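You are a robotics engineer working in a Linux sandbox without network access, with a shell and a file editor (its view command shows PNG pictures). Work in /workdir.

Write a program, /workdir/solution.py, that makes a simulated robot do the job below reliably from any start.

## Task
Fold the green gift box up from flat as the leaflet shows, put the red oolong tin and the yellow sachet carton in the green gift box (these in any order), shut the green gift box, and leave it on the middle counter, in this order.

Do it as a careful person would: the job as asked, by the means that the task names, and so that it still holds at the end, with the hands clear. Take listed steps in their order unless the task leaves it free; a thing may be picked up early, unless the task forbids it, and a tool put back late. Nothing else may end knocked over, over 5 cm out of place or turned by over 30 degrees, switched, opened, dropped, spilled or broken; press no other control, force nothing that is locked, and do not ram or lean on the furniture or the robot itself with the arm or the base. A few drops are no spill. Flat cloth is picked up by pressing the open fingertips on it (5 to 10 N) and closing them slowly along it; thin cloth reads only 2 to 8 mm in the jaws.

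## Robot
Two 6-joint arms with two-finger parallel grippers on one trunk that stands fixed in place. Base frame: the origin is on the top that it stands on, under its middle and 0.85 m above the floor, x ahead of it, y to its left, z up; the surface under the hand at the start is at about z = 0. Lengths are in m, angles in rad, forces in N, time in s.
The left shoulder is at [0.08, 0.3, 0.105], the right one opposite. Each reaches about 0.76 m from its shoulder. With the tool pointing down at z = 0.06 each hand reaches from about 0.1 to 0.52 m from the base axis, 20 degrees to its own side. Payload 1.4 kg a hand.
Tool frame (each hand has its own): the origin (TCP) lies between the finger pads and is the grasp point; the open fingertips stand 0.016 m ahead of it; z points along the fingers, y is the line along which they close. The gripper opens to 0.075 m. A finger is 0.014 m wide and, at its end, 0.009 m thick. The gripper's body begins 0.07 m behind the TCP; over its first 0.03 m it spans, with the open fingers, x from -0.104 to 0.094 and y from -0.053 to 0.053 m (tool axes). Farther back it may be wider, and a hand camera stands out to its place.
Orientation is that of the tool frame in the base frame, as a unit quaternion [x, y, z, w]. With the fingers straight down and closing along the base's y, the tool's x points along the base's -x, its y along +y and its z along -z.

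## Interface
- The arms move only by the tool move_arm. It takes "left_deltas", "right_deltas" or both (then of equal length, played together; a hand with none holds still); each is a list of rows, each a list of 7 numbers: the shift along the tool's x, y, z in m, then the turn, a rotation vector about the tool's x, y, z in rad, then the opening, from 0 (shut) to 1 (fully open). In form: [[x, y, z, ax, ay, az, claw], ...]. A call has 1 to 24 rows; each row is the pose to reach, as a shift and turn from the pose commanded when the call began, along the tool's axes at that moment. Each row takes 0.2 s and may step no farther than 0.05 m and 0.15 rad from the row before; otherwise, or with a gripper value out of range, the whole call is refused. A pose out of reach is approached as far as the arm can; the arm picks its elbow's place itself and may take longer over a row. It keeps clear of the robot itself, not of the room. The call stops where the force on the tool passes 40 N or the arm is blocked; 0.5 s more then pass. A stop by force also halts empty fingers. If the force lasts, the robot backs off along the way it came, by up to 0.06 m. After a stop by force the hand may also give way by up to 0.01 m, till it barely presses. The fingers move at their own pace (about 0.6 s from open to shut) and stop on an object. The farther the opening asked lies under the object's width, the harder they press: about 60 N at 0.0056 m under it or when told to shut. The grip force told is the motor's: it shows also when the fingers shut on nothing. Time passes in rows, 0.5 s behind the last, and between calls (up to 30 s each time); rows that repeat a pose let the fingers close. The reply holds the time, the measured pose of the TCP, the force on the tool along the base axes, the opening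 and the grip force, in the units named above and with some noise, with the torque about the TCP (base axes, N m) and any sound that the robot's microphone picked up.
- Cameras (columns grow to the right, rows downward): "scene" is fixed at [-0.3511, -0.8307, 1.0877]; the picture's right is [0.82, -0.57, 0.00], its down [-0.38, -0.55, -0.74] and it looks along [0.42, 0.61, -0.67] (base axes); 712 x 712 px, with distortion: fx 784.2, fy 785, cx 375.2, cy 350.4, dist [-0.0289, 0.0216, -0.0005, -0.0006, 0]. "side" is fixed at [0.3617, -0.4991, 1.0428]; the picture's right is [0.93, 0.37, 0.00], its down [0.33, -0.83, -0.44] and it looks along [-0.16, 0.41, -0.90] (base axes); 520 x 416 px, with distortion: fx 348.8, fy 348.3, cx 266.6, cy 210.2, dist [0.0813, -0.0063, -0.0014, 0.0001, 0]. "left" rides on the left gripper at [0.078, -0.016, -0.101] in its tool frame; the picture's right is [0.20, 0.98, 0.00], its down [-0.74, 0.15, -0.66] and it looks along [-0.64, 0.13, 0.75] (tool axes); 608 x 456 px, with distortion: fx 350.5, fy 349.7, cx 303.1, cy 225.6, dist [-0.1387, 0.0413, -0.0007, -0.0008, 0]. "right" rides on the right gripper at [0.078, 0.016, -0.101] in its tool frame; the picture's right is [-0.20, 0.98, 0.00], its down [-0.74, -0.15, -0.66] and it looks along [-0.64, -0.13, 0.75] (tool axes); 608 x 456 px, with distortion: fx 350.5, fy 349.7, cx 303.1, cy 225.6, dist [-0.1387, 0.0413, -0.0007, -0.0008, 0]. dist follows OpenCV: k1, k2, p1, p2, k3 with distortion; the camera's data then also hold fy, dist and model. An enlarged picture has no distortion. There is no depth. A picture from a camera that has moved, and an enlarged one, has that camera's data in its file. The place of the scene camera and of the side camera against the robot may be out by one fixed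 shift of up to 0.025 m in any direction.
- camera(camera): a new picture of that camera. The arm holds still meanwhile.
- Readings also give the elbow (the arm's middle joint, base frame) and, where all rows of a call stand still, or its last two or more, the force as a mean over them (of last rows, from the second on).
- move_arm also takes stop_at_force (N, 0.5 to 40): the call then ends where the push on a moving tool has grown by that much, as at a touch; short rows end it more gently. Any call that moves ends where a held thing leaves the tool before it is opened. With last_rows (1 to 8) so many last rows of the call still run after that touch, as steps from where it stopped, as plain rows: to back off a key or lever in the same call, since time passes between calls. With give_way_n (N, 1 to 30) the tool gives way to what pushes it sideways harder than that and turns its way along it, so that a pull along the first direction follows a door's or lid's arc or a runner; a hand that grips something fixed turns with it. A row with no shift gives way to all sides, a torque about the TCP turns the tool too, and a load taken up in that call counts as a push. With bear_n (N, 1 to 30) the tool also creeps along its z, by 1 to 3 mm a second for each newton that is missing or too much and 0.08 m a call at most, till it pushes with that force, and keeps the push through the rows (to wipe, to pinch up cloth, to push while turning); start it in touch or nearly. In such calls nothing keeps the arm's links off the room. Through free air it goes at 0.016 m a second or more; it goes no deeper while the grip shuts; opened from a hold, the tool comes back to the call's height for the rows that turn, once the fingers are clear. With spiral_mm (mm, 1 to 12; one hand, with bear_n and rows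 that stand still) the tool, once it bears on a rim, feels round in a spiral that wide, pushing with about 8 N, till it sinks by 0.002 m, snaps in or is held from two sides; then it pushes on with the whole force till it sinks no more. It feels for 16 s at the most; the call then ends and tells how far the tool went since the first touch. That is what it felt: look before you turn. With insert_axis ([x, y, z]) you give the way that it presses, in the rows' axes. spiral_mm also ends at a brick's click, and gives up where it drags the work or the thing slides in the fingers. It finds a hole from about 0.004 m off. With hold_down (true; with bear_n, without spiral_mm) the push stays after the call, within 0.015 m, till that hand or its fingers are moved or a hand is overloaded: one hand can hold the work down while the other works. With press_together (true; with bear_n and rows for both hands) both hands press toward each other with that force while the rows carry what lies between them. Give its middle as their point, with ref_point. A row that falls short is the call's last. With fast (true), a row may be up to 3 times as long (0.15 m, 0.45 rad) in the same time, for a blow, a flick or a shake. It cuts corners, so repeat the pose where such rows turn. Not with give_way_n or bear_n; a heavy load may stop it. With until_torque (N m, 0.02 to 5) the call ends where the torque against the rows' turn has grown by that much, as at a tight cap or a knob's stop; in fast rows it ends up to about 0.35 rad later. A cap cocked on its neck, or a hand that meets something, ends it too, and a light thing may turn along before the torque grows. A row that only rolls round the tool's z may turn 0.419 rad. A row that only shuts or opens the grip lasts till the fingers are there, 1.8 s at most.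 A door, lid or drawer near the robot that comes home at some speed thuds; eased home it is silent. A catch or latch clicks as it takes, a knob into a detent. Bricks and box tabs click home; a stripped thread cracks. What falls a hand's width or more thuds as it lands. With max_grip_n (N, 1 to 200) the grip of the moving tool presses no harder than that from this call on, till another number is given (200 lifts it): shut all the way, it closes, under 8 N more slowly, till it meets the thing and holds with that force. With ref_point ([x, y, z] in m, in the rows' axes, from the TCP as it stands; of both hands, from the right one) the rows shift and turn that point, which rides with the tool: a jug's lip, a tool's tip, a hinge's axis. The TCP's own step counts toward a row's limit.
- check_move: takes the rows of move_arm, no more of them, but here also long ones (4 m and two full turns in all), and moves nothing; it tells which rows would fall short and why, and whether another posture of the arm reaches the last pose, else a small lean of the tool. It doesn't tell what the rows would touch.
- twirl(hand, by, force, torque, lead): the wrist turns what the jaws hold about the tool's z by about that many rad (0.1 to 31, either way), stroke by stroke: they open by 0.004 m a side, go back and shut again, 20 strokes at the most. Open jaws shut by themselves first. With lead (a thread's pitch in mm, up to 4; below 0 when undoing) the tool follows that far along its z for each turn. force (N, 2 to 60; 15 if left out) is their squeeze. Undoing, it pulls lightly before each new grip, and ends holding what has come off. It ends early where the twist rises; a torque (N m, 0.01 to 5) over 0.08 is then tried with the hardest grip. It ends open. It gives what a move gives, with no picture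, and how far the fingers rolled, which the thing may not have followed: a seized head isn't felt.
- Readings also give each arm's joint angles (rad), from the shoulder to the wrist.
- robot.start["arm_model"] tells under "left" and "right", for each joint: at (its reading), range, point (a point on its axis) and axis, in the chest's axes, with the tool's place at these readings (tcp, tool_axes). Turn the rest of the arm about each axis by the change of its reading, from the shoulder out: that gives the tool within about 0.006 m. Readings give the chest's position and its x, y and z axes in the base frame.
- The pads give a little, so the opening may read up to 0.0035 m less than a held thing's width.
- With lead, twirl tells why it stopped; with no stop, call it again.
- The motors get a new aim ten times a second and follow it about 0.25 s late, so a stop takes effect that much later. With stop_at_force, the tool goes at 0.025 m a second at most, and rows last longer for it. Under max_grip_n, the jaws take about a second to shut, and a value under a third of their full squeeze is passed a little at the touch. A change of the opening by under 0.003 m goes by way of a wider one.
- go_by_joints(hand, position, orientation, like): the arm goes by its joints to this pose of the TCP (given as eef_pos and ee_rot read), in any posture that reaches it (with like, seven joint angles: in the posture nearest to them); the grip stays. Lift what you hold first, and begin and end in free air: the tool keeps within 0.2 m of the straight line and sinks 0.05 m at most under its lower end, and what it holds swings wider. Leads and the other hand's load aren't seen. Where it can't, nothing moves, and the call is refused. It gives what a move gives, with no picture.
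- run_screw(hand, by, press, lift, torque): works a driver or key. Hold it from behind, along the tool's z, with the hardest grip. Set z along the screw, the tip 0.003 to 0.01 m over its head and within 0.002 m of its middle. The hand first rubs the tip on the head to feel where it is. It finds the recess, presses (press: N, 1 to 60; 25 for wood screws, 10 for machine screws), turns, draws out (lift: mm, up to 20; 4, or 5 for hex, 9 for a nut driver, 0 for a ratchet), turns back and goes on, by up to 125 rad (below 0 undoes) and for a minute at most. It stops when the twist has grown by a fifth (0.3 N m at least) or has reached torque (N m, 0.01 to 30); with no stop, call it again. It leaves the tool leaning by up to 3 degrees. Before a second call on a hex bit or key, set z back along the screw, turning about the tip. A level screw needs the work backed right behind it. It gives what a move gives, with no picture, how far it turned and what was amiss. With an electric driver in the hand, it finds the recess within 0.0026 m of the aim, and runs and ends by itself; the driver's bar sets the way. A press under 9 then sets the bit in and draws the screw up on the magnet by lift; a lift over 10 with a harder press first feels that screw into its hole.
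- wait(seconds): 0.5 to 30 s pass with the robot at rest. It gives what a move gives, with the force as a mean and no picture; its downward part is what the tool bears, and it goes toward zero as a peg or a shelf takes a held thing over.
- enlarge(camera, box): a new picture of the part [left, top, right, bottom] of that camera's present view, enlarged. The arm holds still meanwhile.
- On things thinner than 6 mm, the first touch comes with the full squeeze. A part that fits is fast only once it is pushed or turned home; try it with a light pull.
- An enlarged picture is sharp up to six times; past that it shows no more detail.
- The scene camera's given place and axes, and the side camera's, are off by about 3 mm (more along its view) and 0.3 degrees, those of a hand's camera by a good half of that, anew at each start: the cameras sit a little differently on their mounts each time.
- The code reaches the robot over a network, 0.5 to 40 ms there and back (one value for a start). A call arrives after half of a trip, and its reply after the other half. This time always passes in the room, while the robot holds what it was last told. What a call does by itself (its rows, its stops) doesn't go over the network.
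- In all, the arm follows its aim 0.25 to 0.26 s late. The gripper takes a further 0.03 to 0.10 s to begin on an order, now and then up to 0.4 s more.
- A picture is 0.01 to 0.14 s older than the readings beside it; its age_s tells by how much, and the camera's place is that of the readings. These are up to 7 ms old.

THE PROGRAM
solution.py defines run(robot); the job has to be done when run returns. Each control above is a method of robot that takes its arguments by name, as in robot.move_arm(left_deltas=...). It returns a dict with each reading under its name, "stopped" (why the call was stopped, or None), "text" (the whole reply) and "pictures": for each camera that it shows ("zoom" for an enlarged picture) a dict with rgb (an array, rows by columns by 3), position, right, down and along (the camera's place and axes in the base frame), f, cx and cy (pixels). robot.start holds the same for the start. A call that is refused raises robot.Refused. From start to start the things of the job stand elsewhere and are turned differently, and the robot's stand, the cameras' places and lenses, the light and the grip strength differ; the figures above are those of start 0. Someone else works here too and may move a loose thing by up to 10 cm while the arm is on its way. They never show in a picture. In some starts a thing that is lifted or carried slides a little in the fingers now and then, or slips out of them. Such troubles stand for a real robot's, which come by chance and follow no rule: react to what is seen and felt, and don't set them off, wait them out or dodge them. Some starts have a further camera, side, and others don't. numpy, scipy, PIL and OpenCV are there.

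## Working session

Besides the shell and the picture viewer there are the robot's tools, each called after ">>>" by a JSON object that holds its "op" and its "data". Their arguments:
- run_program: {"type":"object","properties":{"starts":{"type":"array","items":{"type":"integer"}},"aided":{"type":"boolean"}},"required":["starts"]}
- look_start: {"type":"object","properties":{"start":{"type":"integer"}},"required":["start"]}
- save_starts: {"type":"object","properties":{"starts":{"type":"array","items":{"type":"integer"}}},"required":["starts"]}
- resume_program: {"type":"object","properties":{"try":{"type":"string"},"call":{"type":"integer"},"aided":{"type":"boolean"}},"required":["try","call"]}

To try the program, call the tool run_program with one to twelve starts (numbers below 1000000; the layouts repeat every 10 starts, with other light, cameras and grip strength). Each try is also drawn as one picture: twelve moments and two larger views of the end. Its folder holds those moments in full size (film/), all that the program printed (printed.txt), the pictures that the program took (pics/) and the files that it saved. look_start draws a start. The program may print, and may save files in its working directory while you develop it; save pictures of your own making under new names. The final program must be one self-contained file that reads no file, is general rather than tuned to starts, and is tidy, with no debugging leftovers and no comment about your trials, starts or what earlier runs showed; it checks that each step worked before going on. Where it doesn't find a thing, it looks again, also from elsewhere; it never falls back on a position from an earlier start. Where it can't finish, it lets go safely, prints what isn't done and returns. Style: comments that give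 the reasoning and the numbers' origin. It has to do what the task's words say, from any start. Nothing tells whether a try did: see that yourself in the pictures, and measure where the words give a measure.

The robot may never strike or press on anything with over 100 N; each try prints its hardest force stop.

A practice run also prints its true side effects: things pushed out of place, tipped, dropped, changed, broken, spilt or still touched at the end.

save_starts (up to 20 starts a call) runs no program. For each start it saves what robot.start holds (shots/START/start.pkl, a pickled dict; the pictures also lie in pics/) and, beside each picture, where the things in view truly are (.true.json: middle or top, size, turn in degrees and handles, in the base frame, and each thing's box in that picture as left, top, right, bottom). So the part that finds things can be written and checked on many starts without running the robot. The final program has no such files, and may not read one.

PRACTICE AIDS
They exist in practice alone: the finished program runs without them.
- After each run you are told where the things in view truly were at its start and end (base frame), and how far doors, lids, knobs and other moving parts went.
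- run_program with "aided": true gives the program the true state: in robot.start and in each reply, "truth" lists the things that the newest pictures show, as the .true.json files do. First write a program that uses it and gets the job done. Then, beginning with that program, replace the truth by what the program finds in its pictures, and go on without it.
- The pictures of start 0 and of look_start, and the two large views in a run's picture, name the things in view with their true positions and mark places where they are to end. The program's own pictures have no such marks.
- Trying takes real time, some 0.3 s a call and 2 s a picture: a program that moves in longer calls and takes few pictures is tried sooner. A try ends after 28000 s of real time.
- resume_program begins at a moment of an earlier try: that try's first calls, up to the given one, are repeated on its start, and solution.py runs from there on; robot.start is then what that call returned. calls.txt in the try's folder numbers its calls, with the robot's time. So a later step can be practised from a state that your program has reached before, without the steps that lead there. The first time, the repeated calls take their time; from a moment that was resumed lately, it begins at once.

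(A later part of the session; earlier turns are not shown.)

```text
start 105: the program ran to its end; ended at 627 s after 370 calls; force stops 0; side effects: gift box front is still touched; picture: runs/085_start105/film.png
truly, at the start (base frame, m): green gift box middle [0.139, 0.029, 0.002], turned -93.0 degrees; red oolong tin middle [0.27, 0.369, 0.009], turned 16.0 degrees; green gift box inside top [0.143, 0.029, 0.003], turned -93.0 degrees; yellow sachet carton middle [0.25, -0.222, 0.009], turned -67.0 degrees; middle counter top [0.23, 0.02, 0.0], turned -90.0 degrees; gift box leaflet middle [0.502, 0.092, 0.133], turned -90.0 degrees; green gift box left lid wing middle [0.307, 0.114, 0.002], turned to 0.0 degrees (shut 90.0, open 0.0); green gift box left back ear middle [0.225, 0.127, 0.002], turned to 0.0 degrees (shut 90.0, open 0.0); green gift box right lid wing middle [0.296, -0.074, 0.002], turned to 0.0 degrees (shut 90.0, open 0.0); green gift box left inner wall middle [0.149, 0.21, 0.002], turned to -0.0 degrees (shut 90.0, open 0.0); green gift box left wall top middle [0.147, 0.177, 0.002], turned to -0.0 degrees (shut 90.0, open 0.0); green gift box tuck flap middle [0.377, 0.016, 0.002], turned to -0.0 degrees (shut 90.0, open 0.0); green gift box right back ear middle [0.213, -0.078, 0.002], turned to 0.0 degrees (shut 90.0, open 0.0); green gift box lid middle [0.301, 0.02, 0.002], turned to -0.0 degrees (shut 90.0, open 0.0); green gift box left outer wall middle [0.145, 0.143, 0.002], turned to -0.0 degrees (shut 90.0, open 0.0); green gift box right inner wall middle [0.128, -0.151, 0.002], turned to -0.0 degrees (shut 90.0, open 0.0)
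truly, at the end (base frame, m): green gift box middle [0.256, -0.044, 0.002], turned -91.0 degrees; red oolong tin middle [0.27, 0.369, 0.009], turned 16.0 degrees; green gift box inside top [0.26, -0.044, 0.003], turned -91.0 degrees; yellow sachet carton middle [0.266, -0.408, 0.009], turned -30.0 degrees; middle counter top [0.23, 0.02, 0.0], turned -90.0 degrees; green gift box right front ear middle [0.199, -0.145, 0.03], turned to -4.6 degrees (shut 90.0, open 0.0); green gift box front wall middle [0.203, -0.043, 0.032], turned to 87.5 degrees (shut 90.0, open 0.0); green gift box right outer wall middle [0.253, -0.158, 0.002], turned to 0.6 degrees (shut 90.0, open 0.0); green gift box right wall top middle [0.253, -0.192, 0.002], turned to 0.8 degrees (shut 90.0, open 0.0); green gift box right back ear middle [0.317, -0.147, 0.028], turned to -9.5 degrees (shut 90.0, open 0.0); green gift box back wall middle [0.316, -0.045, 0.031], turned to 74.0 degrees (shut 90.0, open 0.0); green gift box left front ear middle [0.227, 0.04, 0.032], turned to 82.9 degrees (shut 90.0, open 0.0); green gift box right inner wall middle [0.252, -0.224, 0.003], turned to 0.3 degrees (shut 90.0, open 0.0); green gift box right lid wing middle [0.335, -0.14, 0.108], turned to 1.0 degrees (shut 90.0, open 0.0); green gift box lid middle [0.338, -0.045, 0.108], turned to 0.1 degrees (shut 90.0, open 0.0); green gift box left back ear middle [0.296, 0.038, 0.036], turned to 83.4 degrees (shut 90.0, open 0.0)
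truly, parts that move: green gift box left lid wing turns from 90 (shut) to 0 (open) degrees: 0 at the start, -0.7 to 0.2 on the way, -0.7 at the end; green gift box left back ear turns from 90 (shut) to 0 (open) degrees: 0 at the start, -24.6 to 143.3 on the way, 83.4 at the end; green gift box right lid wing turns from 90 (shut) to 0 (open) degrees: 0 at the start, 0 to 1.2 on the way, 1 at the end; green gift box left inner wall turns from 90 (shut) to 0 (open) degrees: -0 at the start, -7.2 to 17 on the way, 1.3 at the end; green gift box left wall top turns from 90 (shut) to 0 (open) degrees: -0 at the start, -0.1 to 68.6 on the way, 21.6 at the end; green gift box tuck flap turns from 90 (shut) to 0 (open) degrees: -0 at the start, -0 to 90.8 on the way, 50.9 at the end; green gift box right back ear turns from 90 (shut) to 0 (open) degrees: 0 at the start, -24.6 to 1.9 on the way, -9.5 at the end; green gift box lid turns from 90 (shut) to 0 (open) degrees: -0 at the start, -0.3 to 11.4 on the way, 0.1 at the end
lift_front: left hand out of reach, approached as far as the arm can: row 19 (row 19: the arm would meet the other arm; short by 0.004 m and 0.0 rad)
break_top 1: the jaws missed the front wall
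set_back_upright 1: there is no free way for the left hand
set_back_upright 1: there is no free way for the left hand
halt too many troubles
19 steps; last ! set_B_upright1@360 ! missing 4 cpu 100 MB 229

start 106: the program ran to its end; ended at 1025 s after 624 calls; force stops 0; side effects: none; picture: runs/085_start106/film.png
truly, at the start (base frame, m): green gift box middle [0.122, 0.132, 0.002], turned -77.0 degrees; red oolong tin middle [0.328, 0.458, 0.009], turned 105.0 degrees; green gift box inside top [0.126, 0.133, 0.003], turned -77.0 degrees; yellow sachet carton middle [0.387, -0.088, 0.009], turned 106.0 degrees; middle counter top [0.23, 0.12, 0.0], turned -90.0 degrees; green gift box left inner wall middle [0.082, 0.309, 0.002], turned to -0.0 degrees (shut 90.0, open 0.0); green gift box left lid wing middle [0.259, 0.26, 0.002], turned to 0.0 degrees (shut 90.0, open 0.0); green gift box left wall top middle [0.089, 0.277, 0.002], turned to -0.0 degrees (shut 90.0, open 0.0); green gift box left back ear middle [0.178, 0.25, 0.002], turned to 0.0 degrees (shut 90.0, open 0.0); green gift box left outer wall middle [0.097, 0.244, 0.002], turned to -0.0 degrees (shut 90.0, open 0.0); green gift box right inner wall middle [0.162, -0.044, 0.002], turned to -0.0 degrees (shut 90.0, open 0.0); green gift box left front ear middle [0.021, 0.215, 0.002], turned to -0.0 degrees (shut 90.0, open 0.0); folded tissue middle [0.117, -0.522, 0.001]; green gift box lid middle [0.28, 0.168, 0.002], turned to -0.0 degrees (shut 90.0, open 0.0); green gift box tuck flap middle [0.355, 0.185, 0.002], turned to -0.0 degrees (shut 90.0, open 0.0); green gift box back wall middle [0.202, 0.15, 0.002], turned to -0.0 degrees (shut 90.0, open 0.0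)
truly, at the end (base frame, m): green gift box middle [0.246, -0.015, 0.002], turned -109.0 degrees; red oolong tin middle [0.25, -0.025, 0.029], turned 70.0 degrees; green gift box inside top [0.25, -0.016, 0.003], turned -109.0 degrees; yellow sachet carton middle [0.259, -0.015, 0.012], turned -110.0 degrees; middle counter top [0.23, 0.12, 0.0], turned -90.0 degrees; gift box leaflet middle [0.497, 0.217, 0.133], turned -92.0 degrees; green gift box right back ear middle [0.246, -0.1, 0.03], turned to 89.5 degrees (shut 90.0, open 0.0); green gift box left wall top middle [0.273, 0.061, 0.063], turned to 82.8 degrees (shut 90.0, open 0.0); green gift box right wall top middle [0.22, -0.091, 0.063], turned to 90.1 degrees (shut 90.0, open 0.0); green gift box left front ear middle [0.245, 0.07, 0.031], turned to 89.4 degrees (shut 90.0, open 0.0); green gift box left outer wall middle [0.274, 0.064, 0.032], turned to 89.6 degrees (shut 90.0, open 0.0); green gift box right outer wall middle [0.218, -0.094, 0.032], turned to 89.5 degrees (shut 90.0, open 0.0); green gift box left inner wall middle [0.271, 0.057, 0.034], turned to 96.5 degrees (shut 90.0, open 0.0); green gift box right inner wall middle [0.221, -0.087, 0.033], turned to 89.2 degrees (shut 90.0, open 0.0); green gift box right lid wing middle [0.224, -0.081, 0.038], turned to 95.7 degrees (shut 90.0, open 0.0); green gift box left lid wing middle [0.271, 0.052, 0.038], turned to 92.8 degrees (shut 90.0, open 0.0)
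truly, parts that move: green gift box left inner wall turns from 90 (shut) to 0 (open) degrees: -0 at the start, -7.1 to 110.3 on the way, 96.5 at the end; green gift box left lid wing turns from 90 (shut) to 0 (open) degrees: 0 at the start, -0.6 to 164.4 on the way, 92.8 at the end; green gift box left wall top turns from 90 (shut) to 0 (open) degrees: -0 at the start, -0 to 98.5 on the way, 82.8 at the end; green gift box left back ear turns from 90 (shut) to 0 (open) degrees: 0 at the start, -30.3 to 140.9 on the way, 89.4 at the end; green gift box left outer wall turns from 90 (shut) to 0 (open) degrees: -0 at the start, -0 to 90 on the way, 89.6 at the end; green gift box right inner wall turns from 90 (shut) to 0 (open) degrees: -0 at the start, -8.4 to 109.1 on the way, 89.2 at the end; green gift box left front ear turns from 90 (shut) to 0 (open) degrees: -0 at the start, -13.6 to 136 on the way, 89.4 at the end; green gift box lid turns from 90 (shut) to 0 (open) degrees: -0 at the start, -1.7 to 91.4 on the way, 91.4 at the end
25 steps; last fold_w-1@560 shut_lid@589 None@623 missing 0 cpu 153 MB 230

start 107: the program ran to its end; ended at 710 s after 404 calls; force stops 0; side effects: gift box front is still touched; picture: runs/085_start107/film.png
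truly, at the start (base frame, m): green gift box middle [0.096, 0.127, 0.002], turned -88.0 degrees; red oolong tin middle [0.297, 0.433, 0.009], turned -178.0 degrees; green gift box inside top [0.1, 0.127, 0.003], turned -88.0 degrees; yellow sachet carton middle [0.194, -0.14, 0.009], turned -164.0 degrees; middle counter top [0.23, 0.12, 0.0], turned -90.0 degrees; green gift box left inner wall middle [0.089, 0.308, 0.002], turned to -0.0 degrees (shut 90.0, open 0.0); green gift box left wall top middle [0.09, 0.275, 0.002], turned to -0.0 degrees (shut 90.0, open 0.0); green gift box left back ear middle [0.172, 0.233, 0.002], turned to 0.0 degrees (shut 90.0, open 0.0); green gift box left lid wing middle [0.255, 0.228, 0.002], turned to 0.0 degrees (shut 90.0, open 0.0); green gift box left outer wall middle [0.091, 0.241, 0.002], turned to -0.0 degrees (shut 90.0, open 0.0); white cutlery holder middle [0.444, -0.588, 0.317], turned -88.0 degrees; green gift box left front ear middle [0.011, 0.226, 0.002], turned to -0.0 degrees (shut 90.0, open 0.0); folded tissue middle [0.117, -0.522, 0.001]; green gift box right lid wing middle [0.263, 0.04, 0.002], turned to 0.0 degrees (shut 90.0, open 0.0); green gift box right inner wall middle [0.104, -0.054, 0.002], turned to -0.0 degrees (shut 90.0, open 0.0); green gift box right back ear middle [0.181, 0.028, 0.002], turned to 0.0 degrees (shut 90.0, open 0.0)
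truly, at the end (base frame, m): green gift box middle [0.258, -0.037, 0.003], turned -91.0 degrees; red oolong tin middle [0.297, 0.433, 0.009], turned -178.0 degrees; green gift box inside top [0.262, -0.037, 0.004], turned -91.0 degrees; yellow sachet carton middle [0.269, -0.398, 0.009], turned 151.0 degrees; middle counter top [0.23, 0.12, 0.0], turned -90.0 degrees; green gift box right front ear middle [0.203, -0.138, 0.034], turned to -1.2 degrees (shut 90.0, open 0.0); green gift box front wall middle [0.205, -0.036, 0.033], turned to 87.4 degrees (shut 90.0, open 0.0); green gift box right outer wall middle [0.256, -0.151, 0.003], turned to -3.3 degrees (shut 90.0, open 0.0); green gift box right wall top middle [0.255, -0.185, 0.002], turned to 1.2 degrees (shut 90.0, open 0.0); green gift box right back ear middle [0.32, -0.14, 0.031], turned to -11.6 degrees (shut 90.0, open 0.0); green gift box back wall middle [0.318, -0.038, 0.032], turned to 74.3 degrees (shut 90.0, open 0.0); green gift box left front ear middle [0.229, 0.047, 0.032], turned to 82.6 degrees (shut 90.0, open 0.0); green gift box right inner wall middle [0.254, -0.218, 0.002], turned to 1.0 degrees (shut 90.0, open 0.0); green gift box right lid wing middle [0.337, -0.131, 0.112], turned to 1.0 degrees (shut 90.0, open 0.0); green gift box lid middle [0.339, -0.037, 0.11], turned to 0.6 degrees (shut 90.0, open 0.0); green gift box left back ear middle [0.297, 0.045, 0.036], turned to 82.5 degrees (shut 90.0, open 0.0)
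truly, parts that move: green gift box left inner wall turns from 90 (shut) to 0 (open) degrees: -0 at the start, -7.9 to 14.8 on the way, 1.4 at the end; green gift box left wall top turns from 90 (shut) to 0 (open) degrees: -0 at the start, -0 to 77.5 on the way, 24.7 at the end; green gift box left back ear turns from 90 (shut) to 0 (open) degrees: 0 at the start, -27.8 to 141.8 on the way, 82.5 at the end; green gift box left lid wing turns from 90 (shut) to 0 (open) degrees: 0 at the start, -0.6 to 0.2 on the way, -0.5 at the end; green gift box left outer wall turns from 90 (shut) to 0 (open) degrees: -0 at the start, -0.1 to 87 on the way, 43.1 at the end; green gift box left front ear turns from 90 (shut) to 0 (open) degrees: -0 at the start, -9.5 to 134.9 on the way, 82.6 at the end; green gift box right lid wing turns from 90 (shut) to 0 (open) degrees: 0 at the start, 0 to 1.4 on the way, 1 at the end; green gift box right inner wall turns from 90 (shut) to 0 (open) degrees: -0 at the start, -0 to 11.1 on the way, 1 at the end
set_back_upright 1: there is no free way for the left hand
set_back_upright 1: there is no free way for the left hand
set_back_upright 1: there is no free way for the left hand
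set_back_upright 1: there is no free way for the left hand
halt too many troubles
20 steps; last ! set_B_upright1@394 ! missing 4 cpu 117 MB 234

start 108: the program ran to its end; ended at 945 s after 527 calls; force stops 3, the hardest at 46 N; side effects: gift box front is still touched; gift box left front ear is still touched; gift box left inner is still touched; picture: runs/085_start108/film.png
truly, at the start (base frame, m): green gift box middle [0.064, 0.15, 0.002], turned -80.0 degrees; red oolong tin middle [0.26, 0.398, 0.009], turned 19.0 degrees; green gift box inside top [0.068, 0.15, 0.003], turned -80.0 degrees; yellow sachet carton middle [0.242, -0.176, 0.009], turned 88.0 degrees; middle counter top [0.18, 0.07, 0.0], turned -90.0 degrees; green gift box left lid wing middle [0.208, 0.27, 0.002], turned to 0.0 degrees (shut 90.0, open 0.0); green gift box tuck flap middle [0.3, 0.19, 0.002], turned to -0.0 degrees (shut 90.0, open 0.0); green gift box lid middle [0.224, 0.177, 0.002], turned to -0.0 degrees (shut 90.0, open 0.0); green gift box left back ear middle [0.126, 0.264, 0.002], turned to 0.0 degrees (shut 90.0, open 0.0); gift box leaflet middle [0.451, 0.119, 0.133], turned -91.0 degrees; green gift box back wall middle [0.145, 0.163, 0.002], turned to -0.0 degrees (shut 90.0, open 0.0); green gift box right lid wing middle [0.24, 0.084, 0.002], turned to 0.0 degrees (shut 90.0, open 0.0); green gift box left outer wall middle [0.045, 0.262, 0.002], turned to -0.0 degrees (shut 90.0, open 0.0); green gift box left wall top middle [0.039, 0.295, 0.002], turned to -0.0 degrees (shut 90.0, open 0.0); green gift box left inner wall middle [0.034, 0.328, 0.002], turned to -0.0 degrees (shut 90.0, open 0.0); green gift box right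 back ear middle [0.161, 0.062, 0.002], turned to 0.0 degrees (shut 90.0, open 0.0)
truly, at the end (base frame, m): green gift box middle [0.262, -0.067, 0.002], turned -100.0 degrees; red oolong tin middle [0.26, 0.398, 0.009], turned 19.0 degrees; green gift box inside top [0.266, -0.068, 0.003], turned -100.0 degrees; yellow sachet carton middle [0.252, -0.405, 0.009], turned 0.0 degrees; middle counter top [0.18, 0.07, 0.0], turned -90.0 degrees; green gift box left front ear middle [0.238, 0.037, 0.032], turned to 35.9 degrees (shut 90.0, open 0.0); green gift box right front ear middle [0.189, -0.158, 0.03], turned to -6.3 degrees (shut 90.0, open 0.0); green gift box front wall middle [0.208, -0.058, 0.031], turned to 83.7 degrees (shut 90.0, open 0.0); green gift box left inner wall middle [0.284, 0.06, 0.034], turned to 21.9 degrees (shut 90.0, open 0.0); green gift box left outer wall middle [0.282, 0.045, 0.001], turned to -0.0 degrees (shut 90.0, open 0.0); green gift box left wall top middle [0.287, 0.075, 0.005], turned to 98.2 degrees (shut 90.0, open 0.0); green gift box right outer wall middle [0.243, -0.179, 0.002], turned to 0.5 degrees (shut 90.0, open 0.0); green gift box left back ear middle [0.311, 0.011, 0.034], turned to 75.9 degrees (shut 90.0, open 0.0); green gift box right wall top middle [0.237, -0.213, 0.002], turned to 0.9 degrees (shut 90.0, open 0.0); green gift box back wall middle [0.318, -0.077, 0.032], turned to 79.6 degrees (shut 90.0, open 0.0); green gift box right back ear middle [0.305, -0.178, 0.029], turned to -12.2 degrees (shut 90.0, open 0.0)
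truly, parts that move: green gift box left lid wing turns from 90 (shut) to 0 (open) degrees: 0 at the start, -0.8 to 1.5 on the way, -0.8 at the end; green gift box tuck flap turns from 90 (shut) to 0 (open) degrees: -0 at the start, -0.7 to 90.6 on the way, 48.5 at the end; green gift box lid turns from 90 (shut) to 0 (open) degrees: -0 at the start, -6 to 11.4 on the way, -0.2 at the end; green gift box left back ear turns from 90 (shut) to 0 (open) degrees: 0 at the start, -34.7 to 144.9 on the way, 75.9 at the end; green gift box back wall turns from 90 (shut) to 0 (open) degrees: -0 at the start, -0.1 to 150.1 on the way, 79.6 at the end; green gift box right lid wing turns from 90 (shut) to 0 (open) degrees: 0 at the start, -8.2 to 1.7 on the way, -0.1 at the end; green gift box left outer wall turns from 90 (shut) to 0 (open) degrees: -0 at the start, -0.1 to 3.3 on the way, -0 at the end; green gift box left wall top turns from 90 (shut) to 0 (open) degrees: -0 at the start, -0 to 134.7 on the way, 98.2 at the end
fold_back: right hand out of reach, approached as far as the arm can: row 16 (row 16: the arm would meet the robot's body; short by 0.006 m and 0.052 rad)
raise_side 1: stopped in row 16 (right hand): the force on the tool passed its limit at 46 N (the readings are from after the stop); the commanded pose is now the measured one
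raise_side 1: stopped in row 14 (left hand): the force on the tool passed its limit at 42 N (the readings are from after the stop); the commanded pose is now the measured one
fold_ear 1 front: stopped in row 12 (left hand): the force on the tool passed its limit at 44 N (the readings are from after the stop); the commanded pose is now the measured one
halt too many troubles
24 steps; last ! fold_ear1F@510 ! missing 4 cpu 195 MB 251

start 109: the program ran to its end; ended at 840 s after 495 calls; force stops 1, the hardest at 43 N; side effects: none; picture: runs/085_start109/film.png
truly, at the start (base frame, m): green gift box middle [0.133, 0.069, 0.002], turned -102.0 degrees; red oolong tin middle [0.289, 0.321, 0.009], turned 114.0 degrees; green gift box inside top [0.137, 0.068, 0.003], turned -102.0 degrees; yellow sachet carton middle [0.372, -0.156, 0.009], turned 23.0 degrees; middle counter top [0.23, 0.02, 0.0], turned -90.0 degrees; gift box leaflet middle [0.504, 0.117, 0.133], turned -90.0 degrees; green gift box left lid wing middle [0.311, 0.128, 0.002], turned to 0.0 degrees (shut 90.0, open 0.0); green gift box left back ear middle [0.233, 0.153, 0.002], turned to 0.0 degrees (shut 90.0, open 0.0); green gift box left inner wall middle [0.17, 0.246, 0.002], turned to -0.0 degrees (shut 90.0, open 0.0); green gift box left wall top middle [0.163, 0.213, 0.002], turned to -0.0 degrees (shut 90.0, open 0.0); green gift box left outer wall middle [0.156, 0.18, 0.002], turned to -0.0 degrees (shut 90.0, open 0.0); green gift box right lid wing middle [0.273, -0.057, 0.002], turned to 0.0 degrees (shut 90.0, open 0.0); green gift box tuck flap middle [0.367, 0.02, 0.002], turned to -0.0 degrees (shut 90.0, open 0.0); green gift box lid middle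 [0.292, 0.035, 0.002], turned to -0.0 degrees (shut 90.0, open 0.0); green gift box back wall middle [0.213, 0.052, 0.002], turned to -0.0 degrees (shut 90.0, open 0.0); green gift box right back ear middle [0.191, -0.048, 0.002], turned to 0.0 degrees (shut 90.0, open 0.0)
truly, at the end (base frame, m): green gift box middle [0.24, -0.041, 0.003], turned -90.0 degrees; red oolong tin middle [0.257, 0.406, 0.009], turned -179.0 degrees; green gift box inside top [0.244, -0.041, 0.005], turned -90.0 degrees; yellow sachet carton middle [0.253, -0.398, 0.009], turned 1.0 degrees; middle counter top [0.23, 0.02, 0.0], turned -90.0 degrees; green gift box right inner wall middle [0.241, -0.221, 0.002], turned to 0.9 degrees (shut 90.0, open 0.0); green gift box right lid wing middle [0.304, -0.133, 0.115], turned to 0.6 degrees (shut 90.0, open 0.0); green gift box right back ear middle [0.3, -0.142, 0.033], turned to -13.6 degrees (shut 90.0, open 0.0); green gift box right wall top middle [0.241, -0.188, 0.002], turned to 1.1 degrees (shut 90.0, open 0.0); green gift box right outer wall middle [0.241, -0.155, 0.003], turned to -3.3 degrees (shut 90.0, open 0.0); green gift box left wall top middle [0.239, 0.084, 0.051], turned to 18.8 degrees (shut 90.0, open 0.0); green gift box right front ear middle [0.184, -0.143, 0.034], turned to -1.0 degrees (shut 90.0, open 0.0); green gift box left lid wing middle [0.303, 0.056, 0.112], turned to 0.2 degrees (shut 90.0, open 0.0); green gift box left inner wall middle [0.239, 0.063, 0.074], turned to 69.8 degrees (shut 90.0, open 0.0); green gift box left outer wall middle [0.239, 0.063, 0.025], turned to 50.5 degrees (shut 90.0, open 0.0); gift box leaflet middle [0.504, 0.117, 0.133], turned -90.0 degrees
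truly, parts that move: green gift box left lid wing turns from 90 (shut) to 0 (open) degrees: 0 at the start, -0.9 to 0.2 on the way, 0.2 at the end; green gift box left back ear turns from 90 (shut) to 0 (open) degrees: 0 at the start, -32 to 148.3 on the way, 87.3 at the end; green gift box left inner wall turns from 90 (shut) to 0 (open) degrees: -0 at the start, -6.8 to 122.8 on the way, 69.8 at the end; green gift box left wall top turns from 90 (shut) to 0 (open) degrees: -0 at the start, -7.2 to 98.5 on the way, 18.8 at the end; green gift box left outer wall turns from 90 (shut) to 0 (open) degrees: -0 at the start, -0 to 90.5 on the way, 50.5 at the end; green gift box right lid wing turns from 90 (shut) to 0 (open) degrees: 0 at the start, 0 to 0.8 on the way, 0.6 at the end; green gift box tuck flap turns from 90 (shut) to 0 (open) degrees: -0 at the start, -0 to 92.8 on the way, 41.8 at the end; green gift box lid turns from 90 (shut) to 0 (open) degrees: -0 at the start, -3.6 to 11.5 on the way, -0.6 at the end
roll_side 1: stopped in row 6 (left hand): the force on the tool passed its limit at 43 N (the readings are from after the stop); the commanded pose is now the measured one
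roll_side 1: the jaws missed the front wall
Giving up: no way on from roll_side 1
24 steps; last roll_side1@451 roll_side1@472 roll_side1@489 missing 4 cpu 142 MB 228
```

```bash
cd /workdir; ls; ls dev; wc -l src/*; ls runs 2>/dev/null | tail -20
```

```text
__pycache__
bak
dev
pics
runs
shots
solution.py
src
start0
all.py
b.sh
bench.py
body1.py
body2.pkl
body2.py
box.py
cal.pkl
cal.py
cal2.py
cal3.py
cal4.py
cal5.py
caldata.pkl
clr.py
des.py
dry.py
dryrun.py
e12.py
e13.py
e14.py
e15.py
e16.py
e17.py
e18.py
e19.py
e20.py
e21.py
e22.py
e23.py
e24.py
e25.py
e26.py
e27.py
e28.py
e29.py
e30.py
e31.py
e32.py
e33.py
e34.py
e35.py
e36.py
e37.py
e38.py
e39.py
e40.py
e41.py
e42.py
e43.py
e44.py
e45.py
errs.py
fit0.py
hist.py
kin.py
last.sh
lg.sh
lib0.py
lib1.py
lib2.py
lib3.py
mk.sh
mont.py
off.py
old
prim.py
q.py
see.py
self2.pkl
sub.py
t.py
t2.py
t3.py
undef.py
viz.py
wrap.py
   297 src/a_geometry.py
   139 src/b_arm.py
   469 src/c_vision.py
   334 src/d_motion.py
   270 src/e_bench.py
   659 src/f_job.py
  2168 total
079_start9
080_start9
081_start9
082_start9
083_start0
083_start9
084_start0
084_start1
084_start3
084_start9
085_start100
085_start101
085_start102
085_start103
085_start104
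085_start105
085_start106
085_start107
085_start108
085_start109
```

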